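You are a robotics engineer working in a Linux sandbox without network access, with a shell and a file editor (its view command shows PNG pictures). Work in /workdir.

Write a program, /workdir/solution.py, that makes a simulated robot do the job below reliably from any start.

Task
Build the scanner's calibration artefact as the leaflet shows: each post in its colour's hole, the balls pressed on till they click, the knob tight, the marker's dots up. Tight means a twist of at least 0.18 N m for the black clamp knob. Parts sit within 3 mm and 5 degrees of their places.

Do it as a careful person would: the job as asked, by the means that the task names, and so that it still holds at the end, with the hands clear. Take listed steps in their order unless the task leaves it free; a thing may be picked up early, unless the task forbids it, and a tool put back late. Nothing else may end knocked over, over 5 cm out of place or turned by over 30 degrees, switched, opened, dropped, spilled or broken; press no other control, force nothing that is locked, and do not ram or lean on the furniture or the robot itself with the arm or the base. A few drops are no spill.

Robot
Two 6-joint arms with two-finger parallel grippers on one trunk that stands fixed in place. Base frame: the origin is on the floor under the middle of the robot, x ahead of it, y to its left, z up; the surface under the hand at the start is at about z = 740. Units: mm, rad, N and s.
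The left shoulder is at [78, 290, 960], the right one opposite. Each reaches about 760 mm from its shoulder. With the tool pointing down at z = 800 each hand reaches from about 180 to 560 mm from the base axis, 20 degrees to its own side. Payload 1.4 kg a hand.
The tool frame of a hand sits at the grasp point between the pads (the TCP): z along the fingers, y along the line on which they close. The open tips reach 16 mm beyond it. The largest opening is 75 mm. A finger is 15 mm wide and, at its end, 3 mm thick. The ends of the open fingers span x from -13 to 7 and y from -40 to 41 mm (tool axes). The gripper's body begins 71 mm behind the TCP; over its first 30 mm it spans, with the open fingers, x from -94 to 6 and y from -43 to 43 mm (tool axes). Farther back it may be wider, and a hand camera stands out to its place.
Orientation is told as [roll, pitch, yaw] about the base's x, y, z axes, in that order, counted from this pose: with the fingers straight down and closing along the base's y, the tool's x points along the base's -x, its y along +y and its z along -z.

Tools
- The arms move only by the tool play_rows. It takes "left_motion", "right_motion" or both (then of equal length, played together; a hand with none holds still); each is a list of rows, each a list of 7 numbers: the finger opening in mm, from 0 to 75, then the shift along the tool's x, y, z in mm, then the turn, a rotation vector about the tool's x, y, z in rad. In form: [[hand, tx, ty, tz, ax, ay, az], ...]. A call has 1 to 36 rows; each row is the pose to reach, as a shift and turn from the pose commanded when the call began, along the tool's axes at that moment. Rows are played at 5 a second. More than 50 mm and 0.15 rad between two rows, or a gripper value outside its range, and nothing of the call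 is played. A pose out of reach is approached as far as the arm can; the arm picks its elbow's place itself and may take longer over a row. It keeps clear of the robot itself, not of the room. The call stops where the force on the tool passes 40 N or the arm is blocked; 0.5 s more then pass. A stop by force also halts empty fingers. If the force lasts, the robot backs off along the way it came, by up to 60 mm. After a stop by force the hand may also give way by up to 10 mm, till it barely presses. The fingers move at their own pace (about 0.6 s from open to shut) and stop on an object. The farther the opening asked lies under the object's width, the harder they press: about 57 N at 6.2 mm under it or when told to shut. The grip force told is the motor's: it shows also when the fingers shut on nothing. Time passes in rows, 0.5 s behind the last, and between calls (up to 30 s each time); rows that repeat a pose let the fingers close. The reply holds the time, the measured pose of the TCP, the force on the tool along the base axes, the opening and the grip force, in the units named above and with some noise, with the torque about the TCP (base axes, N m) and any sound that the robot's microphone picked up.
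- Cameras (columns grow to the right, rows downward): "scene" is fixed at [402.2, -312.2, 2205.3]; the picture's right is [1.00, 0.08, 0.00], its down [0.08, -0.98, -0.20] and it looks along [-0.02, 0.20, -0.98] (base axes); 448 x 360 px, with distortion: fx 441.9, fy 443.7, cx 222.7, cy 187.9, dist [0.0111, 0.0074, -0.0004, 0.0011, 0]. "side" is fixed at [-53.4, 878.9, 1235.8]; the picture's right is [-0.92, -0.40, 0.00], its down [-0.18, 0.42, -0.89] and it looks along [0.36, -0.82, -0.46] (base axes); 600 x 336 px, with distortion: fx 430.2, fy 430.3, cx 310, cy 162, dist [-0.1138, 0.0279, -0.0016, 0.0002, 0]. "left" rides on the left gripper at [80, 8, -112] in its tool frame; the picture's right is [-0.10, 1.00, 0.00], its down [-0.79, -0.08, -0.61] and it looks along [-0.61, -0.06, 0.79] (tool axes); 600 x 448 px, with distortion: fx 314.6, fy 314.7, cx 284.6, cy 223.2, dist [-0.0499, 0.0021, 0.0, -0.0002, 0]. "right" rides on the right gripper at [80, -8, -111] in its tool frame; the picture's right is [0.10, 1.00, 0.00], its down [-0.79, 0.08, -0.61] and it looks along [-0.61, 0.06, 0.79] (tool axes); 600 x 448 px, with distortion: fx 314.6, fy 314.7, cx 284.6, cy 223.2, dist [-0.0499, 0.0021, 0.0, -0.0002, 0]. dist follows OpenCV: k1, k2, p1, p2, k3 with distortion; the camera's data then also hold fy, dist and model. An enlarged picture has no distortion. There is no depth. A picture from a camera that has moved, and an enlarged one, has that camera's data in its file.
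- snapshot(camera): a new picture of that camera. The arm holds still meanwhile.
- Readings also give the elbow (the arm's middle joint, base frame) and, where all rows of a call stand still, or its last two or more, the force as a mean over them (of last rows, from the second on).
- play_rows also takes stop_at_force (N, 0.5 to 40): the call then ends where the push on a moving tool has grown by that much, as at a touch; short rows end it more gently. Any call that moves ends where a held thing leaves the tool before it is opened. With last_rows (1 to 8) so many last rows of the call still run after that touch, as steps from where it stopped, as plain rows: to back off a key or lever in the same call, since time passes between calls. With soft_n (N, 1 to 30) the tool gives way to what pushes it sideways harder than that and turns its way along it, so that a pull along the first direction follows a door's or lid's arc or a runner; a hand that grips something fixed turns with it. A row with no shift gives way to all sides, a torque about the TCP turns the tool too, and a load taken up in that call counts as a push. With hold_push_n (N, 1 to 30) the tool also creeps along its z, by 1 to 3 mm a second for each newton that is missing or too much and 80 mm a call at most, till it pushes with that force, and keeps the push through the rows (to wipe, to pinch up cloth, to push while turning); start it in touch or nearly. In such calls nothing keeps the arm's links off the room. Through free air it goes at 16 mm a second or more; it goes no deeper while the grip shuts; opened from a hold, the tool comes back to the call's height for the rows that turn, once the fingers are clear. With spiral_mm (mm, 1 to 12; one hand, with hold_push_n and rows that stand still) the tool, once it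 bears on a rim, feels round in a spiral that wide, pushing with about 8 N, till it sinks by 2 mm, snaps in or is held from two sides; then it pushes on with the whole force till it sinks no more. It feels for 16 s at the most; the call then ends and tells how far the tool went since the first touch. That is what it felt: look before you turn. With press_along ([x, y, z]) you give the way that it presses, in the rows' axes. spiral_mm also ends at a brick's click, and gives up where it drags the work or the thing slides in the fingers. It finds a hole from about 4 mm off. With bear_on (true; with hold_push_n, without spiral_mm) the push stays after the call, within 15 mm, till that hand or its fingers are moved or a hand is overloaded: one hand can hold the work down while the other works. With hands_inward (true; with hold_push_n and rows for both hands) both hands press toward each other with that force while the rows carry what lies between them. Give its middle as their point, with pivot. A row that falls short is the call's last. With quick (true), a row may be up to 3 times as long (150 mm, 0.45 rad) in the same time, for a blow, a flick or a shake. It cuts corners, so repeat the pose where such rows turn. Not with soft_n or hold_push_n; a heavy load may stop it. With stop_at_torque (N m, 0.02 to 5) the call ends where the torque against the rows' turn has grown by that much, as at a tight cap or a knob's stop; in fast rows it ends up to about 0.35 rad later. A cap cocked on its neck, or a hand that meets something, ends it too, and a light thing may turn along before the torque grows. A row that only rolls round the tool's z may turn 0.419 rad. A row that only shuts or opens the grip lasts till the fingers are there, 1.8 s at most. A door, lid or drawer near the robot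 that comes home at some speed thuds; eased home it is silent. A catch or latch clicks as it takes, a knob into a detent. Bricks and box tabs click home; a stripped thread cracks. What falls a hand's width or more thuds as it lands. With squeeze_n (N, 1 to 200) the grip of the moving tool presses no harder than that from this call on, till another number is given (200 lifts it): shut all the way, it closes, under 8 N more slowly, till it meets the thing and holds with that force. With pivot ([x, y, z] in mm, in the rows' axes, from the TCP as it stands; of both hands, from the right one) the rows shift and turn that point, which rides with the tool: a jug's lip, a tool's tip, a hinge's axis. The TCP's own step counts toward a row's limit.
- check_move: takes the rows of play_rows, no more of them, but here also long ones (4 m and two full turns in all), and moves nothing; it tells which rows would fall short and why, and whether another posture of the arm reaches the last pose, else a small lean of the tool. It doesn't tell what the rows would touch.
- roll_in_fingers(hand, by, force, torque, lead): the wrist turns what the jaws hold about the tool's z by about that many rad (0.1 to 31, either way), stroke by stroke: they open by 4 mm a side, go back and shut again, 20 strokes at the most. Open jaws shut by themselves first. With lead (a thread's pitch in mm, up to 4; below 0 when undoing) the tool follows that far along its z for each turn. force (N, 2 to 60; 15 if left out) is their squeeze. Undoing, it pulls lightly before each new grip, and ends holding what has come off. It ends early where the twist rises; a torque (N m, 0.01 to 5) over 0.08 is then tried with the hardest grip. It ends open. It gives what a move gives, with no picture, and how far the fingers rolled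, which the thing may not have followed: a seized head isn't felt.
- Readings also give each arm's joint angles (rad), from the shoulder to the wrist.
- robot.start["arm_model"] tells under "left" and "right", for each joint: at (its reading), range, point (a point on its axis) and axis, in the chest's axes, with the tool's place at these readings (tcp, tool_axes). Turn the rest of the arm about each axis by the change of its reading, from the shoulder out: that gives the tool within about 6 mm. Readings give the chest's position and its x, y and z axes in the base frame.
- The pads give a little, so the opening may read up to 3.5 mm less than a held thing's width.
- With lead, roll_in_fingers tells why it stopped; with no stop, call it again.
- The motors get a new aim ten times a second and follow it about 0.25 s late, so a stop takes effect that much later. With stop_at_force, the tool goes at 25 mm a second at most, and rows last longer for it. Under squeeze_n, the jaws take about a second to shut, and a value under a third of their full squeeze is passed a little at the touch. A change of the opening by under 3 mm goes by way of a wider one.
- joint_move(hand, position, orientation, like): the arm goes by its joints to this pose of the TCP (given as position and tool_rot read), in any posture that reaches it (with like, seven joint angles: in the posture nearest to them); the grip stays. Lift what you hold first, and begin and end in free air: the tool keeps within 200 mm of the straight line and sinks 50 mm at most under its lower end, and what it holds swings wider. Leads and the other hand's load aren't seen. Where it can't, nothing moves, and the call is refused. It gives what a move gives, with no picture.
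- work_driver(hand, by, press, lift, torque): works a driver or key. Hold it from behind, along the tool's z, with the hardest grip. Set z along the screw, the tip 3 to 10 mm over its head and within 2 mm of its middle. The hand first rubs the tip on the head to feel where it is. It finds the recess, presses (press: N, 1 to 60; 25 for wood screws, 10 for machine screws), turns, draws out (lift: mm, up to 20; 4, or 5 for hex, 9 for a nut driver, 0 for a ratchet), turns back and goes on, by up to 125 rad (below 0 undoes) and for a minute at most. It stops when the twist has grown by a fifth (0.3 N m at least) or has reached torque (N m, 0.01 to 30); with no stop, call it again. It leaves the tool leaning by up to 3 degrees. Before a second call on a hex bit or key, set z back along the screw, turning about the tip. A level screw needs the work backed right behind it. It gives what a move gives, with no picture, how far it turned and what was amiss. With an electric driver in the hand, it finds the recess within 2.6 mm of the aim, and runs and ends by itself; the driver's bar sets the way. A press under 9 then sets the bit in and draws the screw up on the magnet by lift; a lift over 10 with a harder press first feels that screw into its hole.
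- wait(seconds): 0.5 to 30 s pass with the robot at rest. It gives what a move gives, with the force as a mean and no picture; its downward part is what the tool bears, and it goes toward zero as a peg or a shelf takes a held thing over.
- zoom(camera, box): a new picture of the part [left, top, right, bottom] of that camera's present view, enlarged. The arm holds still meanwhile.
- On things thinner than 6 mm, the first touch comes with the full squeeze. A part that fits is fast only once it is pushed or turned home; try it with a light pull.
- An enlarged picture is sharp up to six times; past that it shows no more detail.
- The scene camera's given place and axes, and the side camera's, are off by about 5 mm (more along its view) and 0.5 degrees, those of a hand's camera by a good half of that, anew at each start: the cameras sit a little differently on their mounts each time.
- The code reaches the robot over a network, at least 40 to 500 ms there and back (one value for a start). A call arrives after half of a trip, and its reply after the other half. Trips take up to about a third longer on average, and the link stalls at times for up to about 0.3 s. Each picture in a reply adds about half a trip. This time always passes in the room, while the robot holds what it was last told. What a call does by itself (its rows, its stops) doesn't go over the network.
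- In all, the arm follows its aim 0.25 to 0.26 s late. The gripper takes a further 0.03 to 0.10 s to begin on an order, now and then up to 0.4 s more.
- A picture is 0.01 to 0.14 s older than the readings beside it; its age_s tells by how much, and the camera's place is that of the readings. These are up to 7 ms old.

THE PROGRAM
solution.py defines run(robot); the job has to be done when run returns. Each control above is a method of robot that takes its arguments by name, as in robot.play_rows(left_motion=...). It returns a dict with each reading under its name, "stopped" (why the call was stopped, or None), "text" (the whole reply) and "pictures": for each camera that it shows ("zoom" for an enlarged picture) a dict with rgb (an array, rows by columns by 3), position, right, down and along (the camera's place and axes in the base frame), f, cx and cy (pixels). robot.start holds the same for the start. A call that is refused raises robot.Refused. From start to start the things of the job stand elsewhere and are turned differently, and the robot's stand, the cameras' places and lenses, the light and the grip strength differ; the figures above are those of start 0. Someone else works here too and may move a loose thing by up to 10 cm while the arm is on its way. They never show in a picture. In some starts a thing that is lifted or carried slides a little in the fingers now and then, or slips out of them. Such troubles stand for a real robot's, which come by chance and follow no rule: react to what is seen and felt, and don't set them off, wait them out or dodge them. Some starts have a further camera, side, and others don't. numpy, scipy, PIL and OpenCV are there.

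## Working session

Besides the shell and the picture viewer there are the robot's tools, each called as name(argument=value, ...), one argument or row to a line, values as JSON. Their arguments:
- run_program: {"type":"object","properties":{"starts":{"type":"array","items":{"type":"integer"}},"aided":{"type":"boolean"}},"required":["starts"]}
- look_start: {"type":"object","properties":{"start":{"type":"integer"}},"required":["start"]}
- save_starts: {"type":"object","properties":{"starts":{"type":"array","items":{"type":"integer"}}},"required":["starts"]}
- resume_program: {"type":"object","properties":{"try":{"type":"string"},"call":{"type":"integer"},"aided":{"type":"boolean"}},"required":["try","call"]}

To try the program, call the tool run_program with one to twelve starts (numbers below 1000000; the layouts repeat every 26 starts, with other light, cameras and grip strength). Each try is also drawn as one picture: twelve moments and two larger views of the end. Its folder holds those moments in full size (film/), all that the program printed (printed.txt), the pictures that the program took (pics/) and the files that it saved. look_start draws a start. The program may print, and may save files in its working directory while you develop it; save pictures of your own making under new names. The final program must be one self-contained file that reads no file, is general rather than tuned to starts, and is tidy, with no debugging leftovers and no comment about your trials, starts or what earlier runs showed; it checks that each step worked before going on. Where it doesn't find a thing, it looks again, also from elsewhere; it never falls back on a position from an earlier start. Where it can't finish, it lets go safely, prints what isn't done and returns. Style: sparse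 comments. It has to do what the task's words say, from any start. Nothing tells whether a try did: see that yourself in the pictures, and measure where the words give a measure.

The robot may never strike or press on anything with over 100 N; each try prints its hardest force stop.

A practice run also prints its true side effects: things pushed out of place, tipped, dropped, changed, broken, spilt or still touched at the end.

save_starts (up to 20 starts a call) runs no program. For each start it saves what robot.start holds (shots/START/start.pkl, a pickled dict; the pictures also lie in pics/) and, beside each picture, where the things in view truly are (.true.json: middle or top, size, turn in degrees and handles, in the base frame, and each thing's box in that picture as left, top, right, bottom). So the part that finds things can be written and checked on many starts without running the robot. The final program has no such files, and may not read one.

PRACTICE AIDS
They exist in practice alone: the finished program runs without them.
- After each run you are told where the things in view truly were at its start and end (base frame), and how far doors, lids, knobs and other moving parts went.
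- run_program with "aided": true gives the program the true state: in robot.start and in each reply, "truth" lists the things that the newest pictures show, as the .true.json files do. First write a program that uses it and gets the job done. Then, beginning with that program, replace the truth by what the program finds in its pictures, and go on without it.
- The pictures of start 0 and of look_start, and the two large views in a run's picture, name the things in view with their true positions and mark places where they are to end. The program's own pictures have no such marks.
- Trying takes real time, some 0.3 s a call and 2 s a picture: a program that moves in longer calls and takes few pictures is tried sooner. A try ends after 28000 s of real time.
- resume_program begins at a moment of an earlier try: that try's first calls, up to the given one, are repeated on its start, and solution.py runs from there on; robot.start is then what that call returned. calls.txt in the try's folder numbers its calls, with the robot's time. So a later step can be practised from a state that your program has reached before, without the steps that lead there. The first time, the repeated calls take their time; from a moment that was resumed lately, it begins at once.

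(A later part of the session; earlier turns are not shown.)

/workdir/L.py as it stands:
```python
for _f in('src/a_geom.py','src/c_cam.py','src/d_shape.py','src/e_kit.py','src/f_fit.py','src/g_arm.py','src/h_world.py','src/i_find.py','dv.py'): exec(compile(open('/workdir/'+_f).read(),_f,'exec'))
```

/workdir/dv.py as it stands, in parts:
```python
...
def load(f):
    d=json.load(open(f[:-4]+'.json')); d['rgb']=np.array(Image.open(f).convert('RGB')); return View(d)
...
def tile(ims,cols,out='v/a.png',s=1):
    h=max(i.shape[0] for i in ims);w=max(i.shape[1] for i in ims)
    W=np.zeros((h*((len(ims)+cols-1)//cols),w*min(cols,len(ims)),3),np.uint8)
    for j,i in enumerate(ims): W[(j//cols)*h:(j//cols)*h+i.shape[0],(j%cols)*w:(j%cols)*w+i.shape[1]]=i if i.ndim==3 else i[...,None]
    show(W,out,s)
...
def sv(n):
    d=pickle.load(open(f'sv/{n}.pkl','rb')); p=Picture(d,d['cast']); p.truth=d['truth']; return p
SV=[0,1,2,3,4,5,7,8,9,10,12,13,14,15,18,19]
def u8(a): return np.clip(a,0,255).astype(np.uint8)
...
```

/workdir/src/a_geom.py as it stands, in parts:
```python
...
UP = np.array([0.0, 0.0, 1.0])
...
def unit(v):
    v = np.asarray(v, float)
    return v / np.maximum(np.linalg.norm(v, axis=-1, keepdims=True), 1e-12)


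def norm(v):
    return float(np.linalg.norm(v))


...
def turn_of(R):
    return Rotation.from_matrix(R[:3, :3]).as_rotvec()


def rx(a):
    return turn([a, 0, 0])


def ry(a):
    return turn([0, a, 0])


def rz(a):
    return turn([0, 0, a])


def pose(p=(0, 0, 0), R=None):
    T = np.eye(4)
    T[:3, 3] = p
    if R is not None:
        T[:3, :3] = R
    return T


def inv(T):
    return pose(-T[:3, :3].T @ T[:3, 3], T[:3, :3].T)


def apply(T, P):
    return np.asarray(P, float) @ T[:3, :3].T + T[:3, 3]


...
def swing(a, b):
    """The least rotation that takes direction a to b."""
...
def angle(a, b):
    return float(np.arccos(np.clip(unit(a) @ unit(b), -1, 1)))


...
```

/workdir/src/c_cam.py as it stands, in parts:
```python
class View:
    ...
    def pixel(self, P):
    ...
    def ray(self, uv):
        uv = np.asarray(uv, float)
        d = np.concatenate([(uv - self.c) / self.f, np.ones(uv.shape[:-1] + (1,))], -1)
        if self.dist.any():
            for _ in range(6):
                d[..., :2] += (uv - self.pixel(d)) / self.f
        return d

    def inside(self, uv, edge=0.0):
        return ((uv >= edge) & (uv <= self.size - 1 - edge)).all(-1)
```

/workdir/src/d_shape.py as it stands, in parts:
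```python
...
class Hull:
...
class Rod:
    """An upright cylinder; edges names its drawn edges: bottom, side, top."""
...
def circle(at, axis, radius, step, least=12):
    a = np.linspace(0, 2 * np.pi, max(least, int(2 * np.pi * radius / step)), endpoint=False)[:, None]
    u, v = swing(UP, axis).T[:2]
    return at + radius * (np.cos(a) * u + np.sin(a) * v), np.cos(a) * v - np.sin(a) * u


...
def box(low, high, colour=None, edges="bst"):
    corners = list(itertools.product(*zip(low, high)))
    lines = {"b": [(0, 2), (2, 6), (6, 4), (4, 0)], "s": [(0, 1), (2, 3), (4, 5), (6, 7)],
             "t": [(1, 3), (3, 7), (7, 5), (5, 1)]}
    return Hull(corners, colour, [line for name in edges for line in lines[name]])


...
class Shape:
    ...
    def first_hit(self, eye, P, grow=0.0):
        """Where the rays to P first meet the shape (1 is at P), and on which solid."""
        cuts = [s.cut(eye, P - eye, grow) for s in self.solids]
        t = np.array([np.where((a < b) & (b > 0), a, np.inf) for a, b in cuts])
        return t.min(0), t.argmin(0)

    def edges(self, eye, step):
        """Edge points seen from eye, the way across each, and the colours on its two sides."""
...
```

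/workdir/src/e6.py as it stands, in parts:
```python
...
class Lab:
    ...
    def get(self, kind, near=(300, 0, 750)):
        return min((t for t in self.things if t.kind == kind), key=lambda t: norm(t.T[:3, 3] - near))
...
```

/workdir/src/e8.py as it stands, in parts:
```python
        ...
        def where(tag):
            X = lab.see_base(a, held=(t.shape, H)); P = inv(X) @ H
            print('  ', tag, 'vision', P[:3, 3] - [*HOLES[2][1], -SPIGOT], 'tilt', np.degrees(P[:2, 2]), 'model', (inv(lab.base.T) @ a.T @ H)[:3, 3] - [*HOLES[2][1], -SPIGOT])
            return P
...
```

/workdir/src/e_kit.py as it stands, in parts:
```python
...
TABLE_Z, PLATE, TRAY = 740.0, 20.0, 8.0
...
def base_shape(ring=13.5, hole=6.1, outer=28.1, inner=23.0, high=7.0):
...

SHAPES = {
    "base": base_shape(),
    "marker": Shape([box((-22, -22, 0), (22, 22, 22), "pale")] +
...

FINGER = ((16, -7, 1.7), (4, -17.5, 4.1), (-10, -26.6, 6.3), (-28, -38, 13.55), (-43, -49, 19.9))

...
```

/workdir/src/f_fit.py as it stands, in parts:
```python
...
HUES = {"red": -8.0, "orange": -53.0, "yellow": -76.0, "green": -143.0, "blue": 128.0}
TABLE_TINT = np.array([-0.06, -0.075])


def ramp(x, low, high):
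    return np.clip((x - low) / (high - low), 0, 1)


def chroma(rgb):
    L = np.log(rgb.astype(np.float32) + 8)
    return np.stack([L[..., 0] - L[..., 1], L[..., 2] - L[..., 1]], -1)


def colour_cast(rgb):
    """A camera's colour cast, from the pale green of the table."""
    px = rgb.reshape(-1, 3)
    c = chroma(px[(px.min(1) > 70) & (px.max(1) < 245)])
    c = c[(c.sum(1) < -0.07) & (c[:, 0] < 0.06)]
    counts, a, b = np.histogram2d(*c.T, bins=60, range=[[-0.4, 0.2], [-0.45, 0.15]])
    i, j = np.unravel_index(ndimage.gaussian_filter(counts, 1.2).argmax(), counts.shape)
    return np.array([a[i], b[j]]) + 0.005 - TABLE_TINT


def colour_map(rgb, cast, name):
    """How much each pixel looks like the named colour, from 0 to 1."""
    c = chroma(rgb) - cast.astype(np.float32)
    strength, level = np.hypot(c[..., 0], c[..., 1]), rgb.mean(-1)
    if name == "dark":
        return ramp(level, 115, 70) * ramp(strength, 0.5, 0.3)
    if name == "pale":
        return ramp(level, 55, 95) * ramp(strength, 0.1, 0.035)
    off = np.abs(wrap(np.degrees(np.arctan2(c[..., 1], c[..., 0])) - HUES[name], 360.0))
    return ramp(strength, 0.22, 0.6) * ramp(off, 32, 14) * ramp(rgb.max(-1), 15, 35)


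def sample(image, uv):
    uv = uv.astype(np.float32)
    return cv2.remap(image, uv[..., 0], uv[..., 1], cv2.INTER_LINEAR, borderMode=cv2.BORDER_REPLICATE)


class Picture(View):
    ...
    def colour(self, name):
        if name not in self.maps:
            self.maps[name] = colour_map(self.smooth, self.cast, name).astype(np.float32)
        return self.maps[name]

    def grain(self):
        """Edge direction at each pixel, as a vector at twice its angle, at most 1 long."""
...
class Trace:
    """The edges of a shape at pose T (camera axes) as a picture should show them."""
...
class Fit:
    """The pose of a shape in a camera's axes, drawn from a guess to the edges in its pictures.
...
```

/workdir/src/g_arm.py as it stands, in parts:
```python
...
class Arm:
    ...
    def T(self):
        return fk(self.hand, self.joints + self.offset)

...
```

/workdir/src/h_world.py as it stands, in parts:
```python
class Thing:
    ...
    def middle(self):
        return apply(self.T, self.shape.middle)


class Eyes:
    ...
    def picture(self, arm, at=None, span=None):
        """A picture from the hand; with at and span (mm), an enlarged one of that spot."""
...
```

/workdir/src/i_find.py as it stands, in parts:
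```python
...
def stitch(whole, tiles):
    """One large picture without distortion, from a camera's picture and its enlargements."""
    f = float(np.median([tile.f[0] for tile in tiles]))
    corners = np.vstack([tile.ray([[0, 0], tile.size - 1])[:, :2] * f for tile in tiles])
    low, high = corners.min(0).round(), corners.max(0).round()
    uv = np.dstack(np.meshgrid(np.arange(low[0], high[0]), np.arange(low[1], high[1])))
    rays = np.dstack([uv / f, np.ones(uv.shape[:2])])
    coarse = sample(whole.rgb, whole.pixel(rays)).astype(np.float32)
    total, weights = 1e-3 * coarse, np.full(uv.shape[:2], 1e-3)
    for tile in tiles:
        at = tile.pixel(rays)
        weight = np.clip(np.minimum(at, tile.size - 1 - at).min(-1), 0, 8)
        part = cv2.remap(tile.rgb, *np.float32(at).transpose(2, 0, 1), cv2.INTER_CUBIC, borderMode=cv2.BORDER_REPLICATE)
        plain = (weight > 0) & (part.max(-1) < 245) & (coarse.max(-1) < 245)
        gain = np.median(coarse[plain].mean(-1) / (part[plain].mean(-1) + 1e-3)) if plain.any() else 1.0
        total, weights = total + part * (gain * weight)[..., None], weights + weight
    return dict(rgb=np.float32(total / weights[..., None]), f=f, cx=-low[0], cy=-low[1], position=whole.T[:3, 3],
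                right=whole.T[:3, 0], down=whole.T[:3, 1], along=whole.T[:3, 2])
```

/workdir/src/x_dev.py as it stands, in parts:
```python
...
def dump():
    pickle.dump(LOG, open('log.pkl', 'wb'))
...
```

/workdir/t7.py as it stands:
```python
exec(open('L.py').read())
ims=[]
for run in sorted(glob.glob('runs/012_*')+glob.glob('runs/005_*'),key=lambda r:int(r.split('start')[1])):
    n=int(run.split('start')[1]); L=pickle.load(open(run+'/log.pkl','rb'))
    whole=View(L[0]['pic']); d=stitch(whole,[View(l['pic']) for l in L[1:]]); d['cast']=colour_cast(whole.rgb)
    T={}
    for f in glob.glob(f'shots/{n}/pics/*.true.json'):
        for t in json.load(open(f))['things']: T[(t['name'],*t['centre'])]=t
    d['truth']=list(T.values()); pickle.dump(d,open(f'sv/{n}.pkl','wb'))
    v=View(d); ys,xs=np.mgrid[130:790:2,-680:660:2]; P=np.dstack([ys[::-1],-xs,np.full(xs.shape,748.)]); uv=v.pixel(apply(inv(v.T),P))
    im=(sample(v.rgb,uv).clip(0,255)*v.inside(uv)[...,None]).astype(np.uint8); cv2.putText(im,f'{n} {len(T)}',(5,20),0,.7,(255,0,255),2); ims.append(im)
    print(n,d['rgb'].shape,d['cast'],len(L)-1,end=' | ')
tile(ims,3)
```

View /workdir/v/a.png

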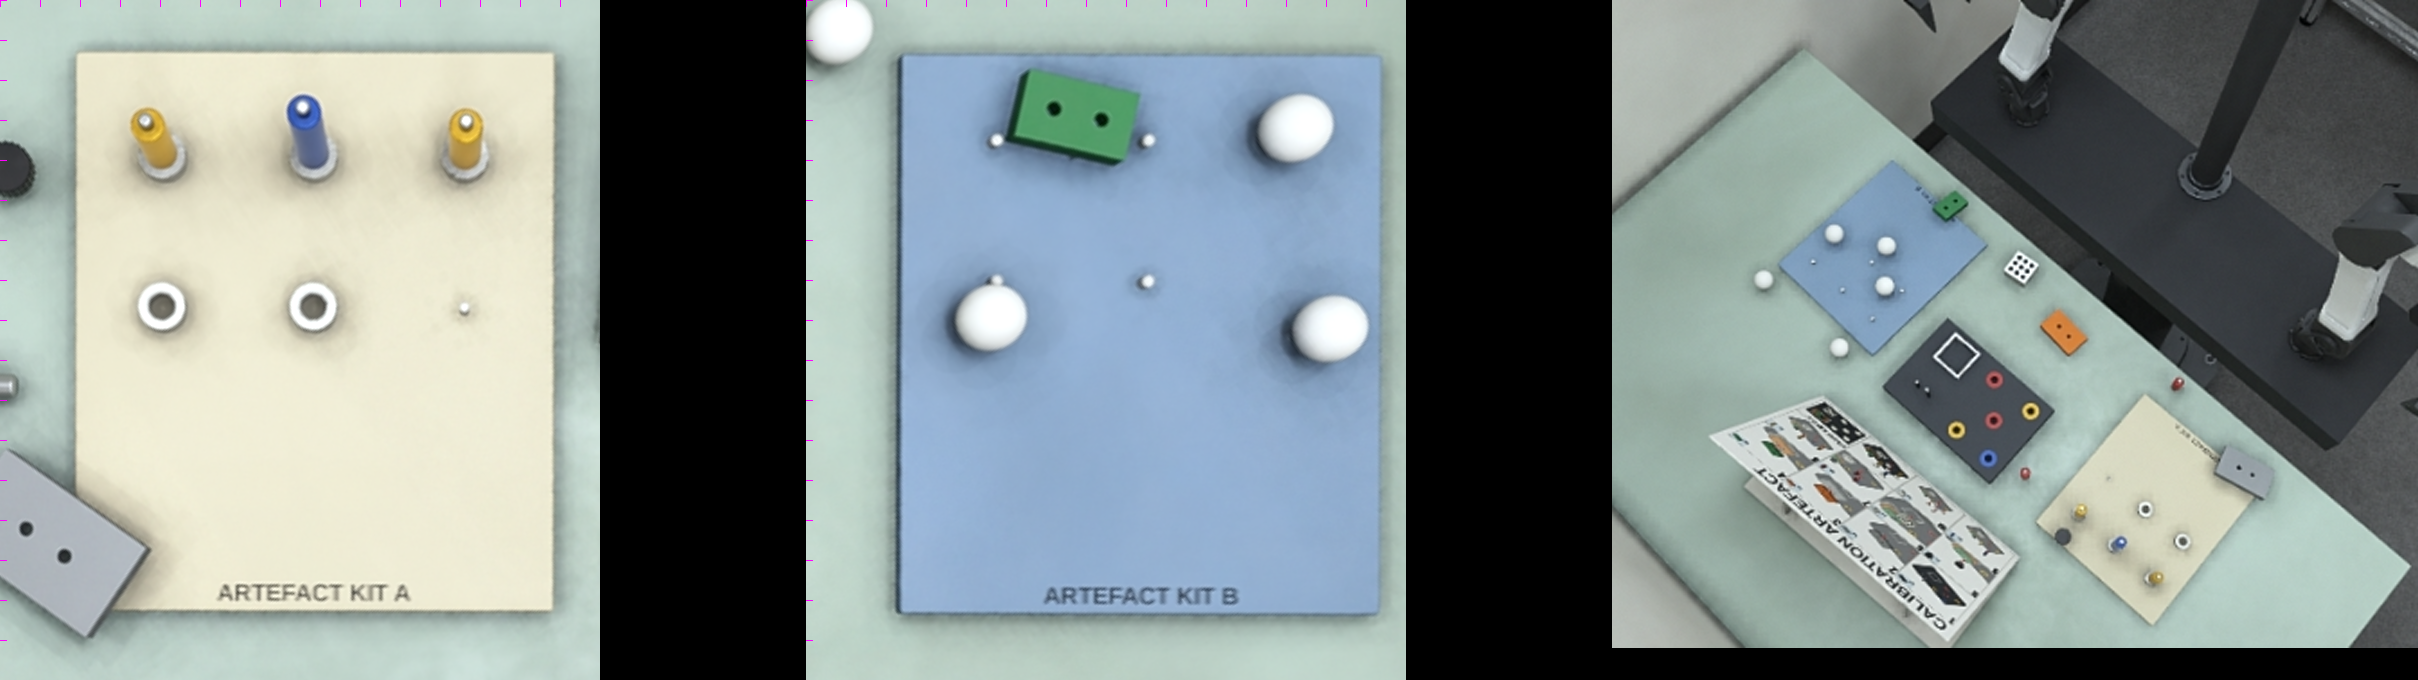

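```bash
cd /workdir && cat > t9.py <<'E'
exec(open('L.py').read())
v=load('runs/012_start4/pics/002_scene.png')
def hit(uv,z):
    r=v.T[:3,:3]@v.ray(np.array(uv)-0.2); return v.T[:3,3]+r*(z-v.T[2,3])/r[2]
A,B=hit((117.2,221.1),740),hit((226.1,309.4),740); print(A,B,norm(A-B))
for z in range(960,1120,20):
    C=hit((53.9,242.2),z); print(z,C,(C-A)@unit(B-A),norm(C-A),np.degrees(angle(C-A,UP)))
# colours
for n in SV:
    p=sv(n); c=chroma(p.smooth)-p.cast; out=[]
    base=[t for t in p.truth if t['name']=='artefact base'][0]
    for name,off in (('large step block',(0,17)),('medium step block',(0,14)),('small step block',(0,11)),('reference ball',(0,0)),('black clamp knob',(0,0))):
        t=[t for t in p.truth if t['name']==name][0]
        uv=p.pixel(apply(inv(p.T),[*t['centre'][:2],t['foot_top_z'][1]-5])).round().astype(int)
        w=p.smooth[uv[1]-6:uv[1]+7,uv[0]-6:uv[0]+7].reshape(-1,3); cc=np.median(c[uv[1]-6:uv[1]+7,uv[0]-6:uv[0]+7].reshape(-1,2),0)
        out.append(f'{np.median(w):3.0f} {cc[0]:5.2f} {cc[1]:5.2f}')
    t=[t for t in p.truth if t['name']=='long post'][0]
    for P in ([t['centre'][0]-130,t['centre'][1],748],[420,-330,748],[base['centre'][0],base['centre'][1],760]):
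        uv=p.pixel(apply(inv(p.T),P)).round().astype(int)
        w=p.smooth[uv[1]-30:uv[1]+30,uv[0]-30:uv[0]+30].reshape(-1,3); cc=np.median(c[uv[1]-30:uv[1]+30,uv[0]-30:uv[0]+30].reshape(-1,2),0)
        out.append(f'{np.median(w):3.0f} {cc[0]:5.2f} {cc[1]:5.2f}')
    print(f'{n:2d}',' | '.join(out),np.median(p.smooth).round())
E
python3 t9.py
```

```text
[ 634.38 -235.53  740.  ] [603.85 180.09 740.  ] 416.7387986317465
960 [ 786.45 -242.31  960.  ] -17.89690222931882 267.52372294402284 34.67856305582815
980 [ 784.7  -234.51  980.  ] -9.988899049665937 283.18684351835054 32.05953609323855
1000 [ 782.95 -226.71 1000.  ] -2.080895870013056 299.5804823136673 29.786756302737434
1020 [ 781.2  -218.91 1020.  ] 5.827107309639883 316.59117717024037 27.819602228539438
1040 [ 779.44 -211.11 1040.  ] 13.735110489292772 334.12469615120307 26.120725182186966
1060 [ 777.69 -203.3  1060.  ] 21.64311366894571 352.10294337249627 24.656506493923477
1080 [ 775.94 -195.5  1080.  ] 29.55111684859865 370.4611773484006 23.397063203741816
1100 [ 774.19 -187.7  1100.  ] 37.45912002825154 389.14562332178065 22.316024444493
 0 147  0.00  0.01 | 116  0.54 -0.70 |  87 -0.52 -0.40 | 211  0.01 -0.01 |  56  0.02  0.02 | 198  0.06 -0.15 | 145 -0.12  0.13 |  74  0.00  0.04 158.0
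 1 225 -0.00  0.02 | 163  0.56 -0.75 | 120 -0.50 -0.36 | 278  0.03 -0.00 | 121  0.01  0.02 | 284  0.06 -0.14 | 205 -0.14  0.14 | 102 -0.01  0.05 206.0
 2 193 -0.00  0.00 | 147  0.51 -0.74 | 116 -0.53 -0.38 | 267  0.01 -0.02 |  55  0.02 -0.00 | 235  0.05 -0.14 | 184 -0.13  0.13 |  87 -0.02  0.05 187.0
 3 161  0.00  0.01 | 120  0.55 -0.68 |  91 -0.56 -0.40 | 246  0.01 -0.02 |  60  0.01  0.00 | 210  0.05 -0.15 | 158 -0.14  0.14 |  75 -0.01  0.06 163.0
 4 160 -0.00  0.00 | 128  0.56 -0.72 |  87 -0.61 -0.43 | 221  0.02 -0.04 |  79 -0.00  0.03 | 219  0.07 -0.15 | 154 -0.15  0.14 |  76 -0.02  0.05 154.0
 5 146 -0.00  0.01 | 117  0.48 -0.71 |  80 -0.53 -0.40 | 176 -0.00 -0.04 | 126 -0.06 -0.06 | 193  0.04 -0.13 | 142 -0.12  0.14 |  72 -0.01  0.03 141.0
 7 156  0.00  0.02 | 129  0.50 -0.76 |  96 -0.52 -0.38 | 220 -0.03  0.00 |  51  0.04  0.01 | 206  0.04 -0.14 | 167 -0.06 -0.07 |  81  0.00  0.05 158.0
 8 156  0.00  0.01 | 129  0.53 -0.75 |  95 -0.52 -0.37 | 210  0.01 -0.02 |  73  0.01  0.03 | 207  0.05 -0.14 | 156 -0.14  0.14 |  76 -0.01  0.05 169.0
 9 171  0.00  0.01 | 124  0.54 -0.80 | 113 -0.48 -0.34 | 211  0.02  0.01 |  94 -0.05 -0.05 | 206  0.05 -0.12 | 169 -0.12  0.10 |  78 -0.02  0.04 161.0
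10 133  0.01 -0.00 | 107  0.58 -0.80 |  84 -0.51 -0.40 | 227  0.00 -0.02 |  75  0.02  0.00 | 182  0.07 -0.15 | 151 -0.13  0.14 |  72 -0.00  0.03 148.0
12 197 -0.00  0.00 | 160  0.37 -0.65 | 110 -0.50 -0.38 | 189 -0.06 -0.07 | 193 -0.06 -0.06 | 237 -0.00 -0.11 | 176 -0.13  0.12 |  92 -0.01  0.04 177.0
13 142  0.01  0.00 | 118  0.58 -0.77 |  75 -0.55 -0.43 | 239  0.01 -0.02 |  59  0.03  0.01 | 197  0.07 -0.15 | 143 -0.13  0.15 |  70  0.01  0.04 145.0
14 182 -0.00  0.00 | 135  0.49 -0.66 | 105 -0.57 -0.41 | 255  0.01 -0.02 |  61  0.00 -0.01 | 238  0.05 -0.13 | 175 -0.14  0.14 |  85 -0.02  0.05 182.0
15 129  0.01  0.01 | 107  0.56 -0.68 |  76 -0.49 -0.37 | 179  0.02 -0.03 |  74  0.02  0.01 | 165  0.07 -0.14 | 132 -0.13  0.15 |  64  0.00  0.05 136.0
18 147  0.00  0.01 | 111  0.56 -0.76 |  94 -0.53 -0.39 | 229  0.01 -0.02 |  52  0.03  0.01 | 188  0.06 -0.15 | 157 -0.13  0.14 |  72 -0.00  0.05 159.0
19 161  0.00  0.01 | 121  0.55 -0.69 |  88 -0.58 -0.41 | 217  0.01 -0.02 |  96  0.03 -0.04 | 171  0.06 -0.14 | 156 -0.14  0.14 |  72 -0.02  0.06 160.0
```

```bash
cd /workdir && python3 - <<'E'
s=open('src/e_kit.py').read()
s=s.replace('''SHAPES = {
    "base": base_shape(),''','''def tray_shape(colour, sockets, pins):
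    return Shape([box((-140, -120, 0), (140, 120, TRAY), colour)] +
                 [Rod(11.5, TRAY, TRAY + 12, None, at, "t") for at in sockets] +
                 [Rod(3.5, TRAY, TRAY + 9, None, at, "") for at in pins], TRAY)


def leaflet_shape():
    corners = [ry(np.pi / 6) @ p for p in itertools.product((0, 3), (-210, 210), (0, 297))]
    return Shape([Hull(corners, "pale", [(0, 2), (0, 1), (2, 3), (1, 3)])])


SHAPES = {
    "base": base_shape(),
    "leaflet": leaflet_shape(),
    "beige tray": tray_shape("beige", [(85, 75), (85, 0), (85, -75), (10, 75), (10, 0)], [(10, -75)]),
    "blue tray": tray_shape("sky", [], [(95, 75), (95, 0), (95, -75), (25, 75), (25, 0)]),''')
s=s.replace('''FINGER = (''','''PARTS = ["grey block", "orange block", "green block", "knob", "marker", "red post", "red post",
         "yellow post", "yellow post", "blue post"] + ["ball"] * 5
LYING, OVER = ry(np.pi / 2), ry(np.pi)
RESTS = {"block": [np.eye(3), rx(np.pi / 2)], "marker": [np.eye(3), LYING, OVER], "knob": [np.eye(3), LYING, OVER],
         "post": [np.eye(3), LYING], "ball": [np.eye(3), ry(np.radians(66))]}


def family(kind):
    return kind.split()[-1]


def is_round(kind):
    return family(kind) in ("post", "ball", "knob")


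FINGER = (''')
open('src/e_kit.py','w').write(s)
s=open('src/f_fit.py').read()
s=s.replace('''TABLE_TINT = np.array([-0.06, -0.075])
''','''TINTS = {"table": (-0.06, -0.075), "pale": (0.0, 0.0), "beige": (0.06, -0.145), "sky": (-0.135, 0.14)}
''').replace("- TABLE_TINT",'- TINTS["table"]').replace('''    if name == "pale":
        return ramp(level, 55, 95) * ramp(strength, 0.1, 0.035)
''','''    if name in TINTS:
        off = np.hypot(c[..., 0] - TINTS[name][0], c[..., 1] - TINTS[name][1])
        return ramp(level, 55, 95) * ramp(off, 0.09, 0.035)
''')
open('src/f_fit.py','w').write(s)
s=open('src/i_find.py').read()
s=s.replace('''    return dict(rgb=np.float32(total / weights[..., None]),''','''    rgb = np.float32(total / weights[..., None])
    return dict(rgb=rgb * 160 / np.median(rgb[weights > 1]),''')
s+='''

class Chart:
    """A picture redrawn as a map of the plane at height z; columns are x, rows are y."""

    def __init__(self, picture, z, step):
        self.z, self.step = z, step
        self.xy = np.dstack(np.meshgrid(np.arange(120, 800, step), np.arange(-720, 720, step)))
        P = apply(inv(picture.T), np.dstack([self.xy, np.full(self.xy.shape[:2], z)]))
        uv = picture.pixel(P)
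        self.seen = np.float32(picture.inside(uv) & (P[..., 2] > 0))
        rgb = sample(cv2.GaussianBlur(picture.smooth, (0, 0), 0.3 * step), uv)
        self.flat = Picture(dict(rgb=rgb, f=1, cx=0, cy=0, position=UP, right=(1, 0, 0), down=(0, 1, 0), along=UP), picture.cast)
        self.grain = cv2.GaussianBlur(self.flat.grain() * self.seen[..., None], (0, 0), 0.7)

    def match(self, shape, T):
        """How well the shape, posed as T above the origin, fits at each point of the map."""
        n = int(np.abs(apply(T, shape.skin)[:, :2]).max() / self.step) + 4
        eye = apply(inv(T), [0, 0, 1e4])
        P, _, across, _ = shape.edges(eye, self.step)
        P, across = apply(T, P), unit((across @ T[:3, :3].T)[:, :2])
        low = P[:, 2] < self.z + 25
        kernel = np.zeros((2 * n + 1, 2 * n + 1, 2), np.float32)
        double = np.c_[across[:, 0] ** 2 - across[:, 1] ** 2, 2 * across[:, 0] * across[:, 1]]
        np.add.at(kernel, tuple((P[low, 1::-1] / self.step + n).round().astype(int).T), double[low] / low.sum())
        heat = sum(cv2.filter2D(self.grain[..., k], -1, kernel[..., k]) for k in (0, 1))
        cells = np.dstack([*np.meshgrid(*[np.arange(-n, n + 1) * self.step] * 2), np.full(kernel.shape[:2], self.z)])
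        t, solid = shape.first_hit(eye, apply(inv(T), cells.reshape(-1, 3)))
        names = np.where(np.isfinite(t), np.array([s.colour or "" for s in shape.solids])[solid], "")
        colours = set(names) - {""}
        for name in colours:
            mask = np.float32(names == name).reshape(kernel.shape[:2])
            rim = cv2.dilate(mask, np.ones((7, 7))) - cv2.dilate(mask, np.ones((3, 3)))
            kernel = mask / mask.sum() - 0.5 * rim / max(rim.sum(), 1)
            heat += cv2.filter2D(self.flat.colour(name) * self.seen, -1, kernel) / len(colours)
        return heat


def likeness(picture, shape, T, others=()):
    """How well the picture shows the shape's colours at pose T (camera axes), colour by colour."""
    uv = picture.pixel(apply(T, shape.skin))
    uv = np.dstack(np.meshgrid(*np.linspace(uv.min(0), uv.max(0), 40).T)).reshape(-1, 2)
    uv = uv[picture.inside(uv)]
    if not len(uv):
        return 0.0
    rays, back = picture.ray(uv), inv(T)
    t, solid = shape.first_hit(back[:3, 3], apply(back, rays))
    for other, S in others:
        t[other.first_hit(inv(S)[:3, 3], apply(inv(S), rays))[0] < t] = np.inf
    names = np.where(np.isfinite(t), np.array([s.colour or "" for s in shape.solids])[solid], "")
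    shares = [sample(picture.colour(name), uv[None, names == name]).mean()
              for name in set(names) - {""} if (names == name).sum() > 12]
    return float(np.mean(shares)) if shares else 0.0


def ground(things, P):
    """Height of whatever lies under the points."""
    z = np.full(len(P), TABLE_Z)
    for thing in things:
        back = inv(thing.T)
        t = thing.shape.first_hit(apply(back, [*P[:, :2].mean(0), 1e5]), apply(back, P * [1, 1, 0]))[0]
        z = np.maximum(z, 1e5 * (1 - t))
    return z


def resting(kind, R, xy, supports):
    """The pose of a part, turned by R, with its middle over xy and lying on the supports."""
    shape = SHAPES[kind]
    P = (shape.skin - shape.middle) @ R.T
    foot = np.array([*xy, 0.0])
    if is_round(kind):
        z = ground(supports, foot + circle(np.zeros(3), UP, 5, 5, 8)[0])
        foot[2] = np.median(z)
    else:
        sole = P[P[:, 2] < P[:, 2].min() + 1]
        sole = np.vstack([sole * k for k in (1, 0.85, 0.7, 0.5, 0.3)])
        A = np.c_[sole[:, :2], np.ones(len(sole))]
        a, b, foot[2] = optimize.linprog([0, 0, 1], -A, -ground(supports, sole + foot), bounds=(None, None)).x
        R = swing(UP, [-a, -b, 1]) @ R
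    return pose(foot - P[:, 2].min() * UP - R @ shape.middle, R)


def doubt(T, shift, lift, tilt, spin):
    """Covariance of a pose that is sure to these amounts along and about the room's axes."""
    R = np.kron(np.eye(2), T[:3, :3])
    return R.T @ np.diag(np.square([shift, shift, lift, tilt, tilt, spin])) @ R


def peaks(heat, count, apart):
    heat, found = heat.copy(), []
    for _ in range(count):
        row, column = np.unravel_index(heat.argmax(), heat.shape)
        found.append((row, column))
        cv2.circle(heat, (int(column), int(row)), int(apart), -9.0, -1)
    return found


def find(picture, kind, count, known, rests=None):
    """The likeliest things of a kind in a picture, with their scores; known things hide or carry them."""
    shape, camera = SHAPES[kind], inv(picture.T)
    loose = family(kind) in RESTS
    step, pitch = (1.5, 10) if loose else (3.0, 2)
    others = [(t.shape, camera @ t.T) for t in known]
    supports = [t for t in known if family(t.kind) in ("tray", "base")]
    found = []
    for R in rests or [np.eye(3)]:
        if loose:
            T = resting(kind, R, (0, 0), [])
            z = 4 + (apply(T, shape.middle)[2] if is_round(kind) else apply(T, shape.skin)[:, 2].max())
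        else:
            T = pose([0, 0, TABLE_Z + PLATE * (kind == "base")])
            z = apply(T, shape.middle)[2]
        span = {"base": (0, 360), "tray": (-30, 30), "leaflet": (-30, 30)}.get(family(kind), (0, 180))
        yaws = np.radians(np.arange(*span, pitch + (kind == "base")))
        if is_round(kind) and abs(R[2, 2]) > 0.99:
            yaws = yaws[:1]
        chart = Chart(picture, z, step)
        heat, best = np.full(chart.seen.shape, -9.0, np.float32), np.zeros(chart.seen.shape)
        for yaw in yaws:
            here = chart.match(shape, pose(R=rz(yaw)) @ T)
            best[here > heat], heat = yaw, np.maximum(heat, here)
        if loose:
            P = np.dstack([chart.xy, np.full(heat.shape, z)]).reshape(-1, 3)
            for t in known:
                if t.kind == "leaflet":
                    back = inv(t.T)
                    heat[np.isfinite(t.shape.first_hit(apply(back, picture.T[:3, 3]), apply(back, P))[0]).reshape(heat.shape)] = -9
        for cell in peaks(heat, count + (6 if loose else 1), 20 / step):
            flips = (0, np.pi) if loose and len(yaws) > 1 and abs(R[2, 2]) < 0.99 else (0,)
            for flip in flips:
                turned = rz(best[cell] + flip) @ R
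                S = resting(kind, turned, chart.xy[cell], supports) if loose else pose([*chart.xy[cell], T[2, 3]], turned)
                for search in (15 if family(kind) == "post" else 4, 0):
                    fit = Fit([picture], shape, camera @ S, doubt(S, 8, 0.5, 0.01, 0.15), others, search)
                    S = picture.T @ fit.T
                    if loose:
                        S = resting(kind, rz(turn_of(S[:3, :3] @ turned.T)[2]) @ turned, apply(S, shape.middle)[:2], supports)
                found.append((fit.support * likeness(picture, shape, fit.T, others), Thing(kind, S)))
    kept = []
    for score, thing in sorted(found, key=lambda f: -f[0]):
        if all(norm(thing.middle - t.middle) > 16 for _, t in kept):
            kept.append((score, thing))
    return kept
'''
open('src/i_find.py','w').write(s)
E
python3 t7.py >/dev/null; cat > t10.py <<'E'
exec(open('L.py').read())
import time
from collections import Counter
NAMES = {'artefact base': 'base', 'long post': 'blue post', 'medium post': 'yellow post', 'short post': 'red post', 'large step block': 'grey block',
         'medium step block': 'orange block', 'small step block': 'green block', 'dot marker block': 'marker', 'reference ball': 'ball', 'black clamp knob': 'knob'}
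def one(n):
    p=sv(n); known=[]; t0=time.time(); out=[]
    for kind,c in [('leaflet',1),('beige tray',1),('blue tray',1),('base',1)]+list(Counter(PARTS).items()):
        f=find(p,kind,c,known,RESTS['post'] if kind=='red post' else None)
        known+=[t for s,t in f[:c]]
        out.append(kind[:3]+' '+'/'.join('%.0f'%(100*s) for s,t in f[:c])+'(%.0f)'%(100*f[c][0] if len(f)>c else 0))
    pickle.dump([(t.kind,t.T) for t in known],open(f'sv/found{n}.pkl','wb'))
    err=[]
    for t in p.truth:
        c=min((k for k in known if k.kind==NAMES[t['name']]),key=lambda k:norm(k.middle[:2]-t['centre'][:2])); err.append([*t['centre'][:2],*(c.middle[:2]-t['centre'][:2]),np.degrees(angle(c.T[:3,2],UP))-t['tilt']])
    err=np.array(err); b=err[0]; A=np.c_[np.r_[np.tile([1,0],(16,1)),np.tile([0,1],(16,1))],np.r_[-err[:,1],err[:,0]]]; y=np.r_[err[:,2],err[:,3]]; x=np.linalg.lstsq(A,y,rcond=None)[0]; r=np.hypot(*(y-A@x).reshape(2,-1))
    return f"{n} {time.time()-t0:.0f}s "+' '.join(out)+f"\n    shift {b[2:4]} yaw {np.degrees(x[2]):.1f} res max {r.max():.1f} ({p.truth[r.argmax()]['name']}) mean {r.mean():.1f} tilt errs {[(t['name'],round(e)) for t,e in zip(p.truth,err[:,4]) if abs(e)>3]}"
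if __name__=='__main__':
    from multiprocessing import Pool
    cv2.setNumThreads(1)
    with Pool(2) as P:
        for s in P.imap(one,[int(a) for a in sys.argv[1:]] or SV): print(s,flush=True)
E
OMP_NUM_THREADS=1 python3 t10.py 0 14
```

```text
0 34s lea 32(31) bei 60(26) blu 67(0) bas 77(16) gre 56(21) ora 77(24) gre 67(17) kno 67(26) mar 13(10) red 56/53(33) yel 65/63(13) blu 17(10) bal 67/64/49/44/41(29)
    shift [ 6.73 -3.29] yaw -0.0 res max 228.9 (dot marker block) mean 28.8 tilt errs []
14 31s lea 41(23) bei 59(0) blu 64(36) bas 74(23) gre 62(26) ora 74(24) gre 69(16) kno 57(28) mar 58(14) red 56/47(21) yel 52/51(29) blu 12(9) bal 64/59/57/45/38(38)
    shift [ 7.44 -2.87] yaw -0.1 res max 2.9 (long post) mean 1.0 tilt errs []
```

```bash
cd /workdir && cat >> dv.py <<'E'
def overlay(p,things,s=1):
    im=u8(cv2.resize(p.rgb,None,fx=s,fy=s,interpolation=cv2.INTER_CUBIC))
    for t in things:
        tr=Trace(p,t.shape,inv(p.T)@t.T,(),2.5)
        for u in tr.uv: cv2.circle(im,tuple(np.round(((u+.5)*s-.5)*16).astype(int)),8,(255,0,255),-1,cv2.LINE_AA,4)
    return im
def found(n): return [Thing(k,T) for k,T in pickle.load(open(f'sv/found{n}.pkl','rb'))]
E
cat > t11.py <<'E'
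exec(open('L.py').read())
p=sv(0); tile([overlay(p,found(0)),u8(255*np.dstack([p.colour('pale'),p.colour('dark'),p.colour('blue')]))],2,s=1.2)
E
python3 t11.py
```

```text
(no output)
```

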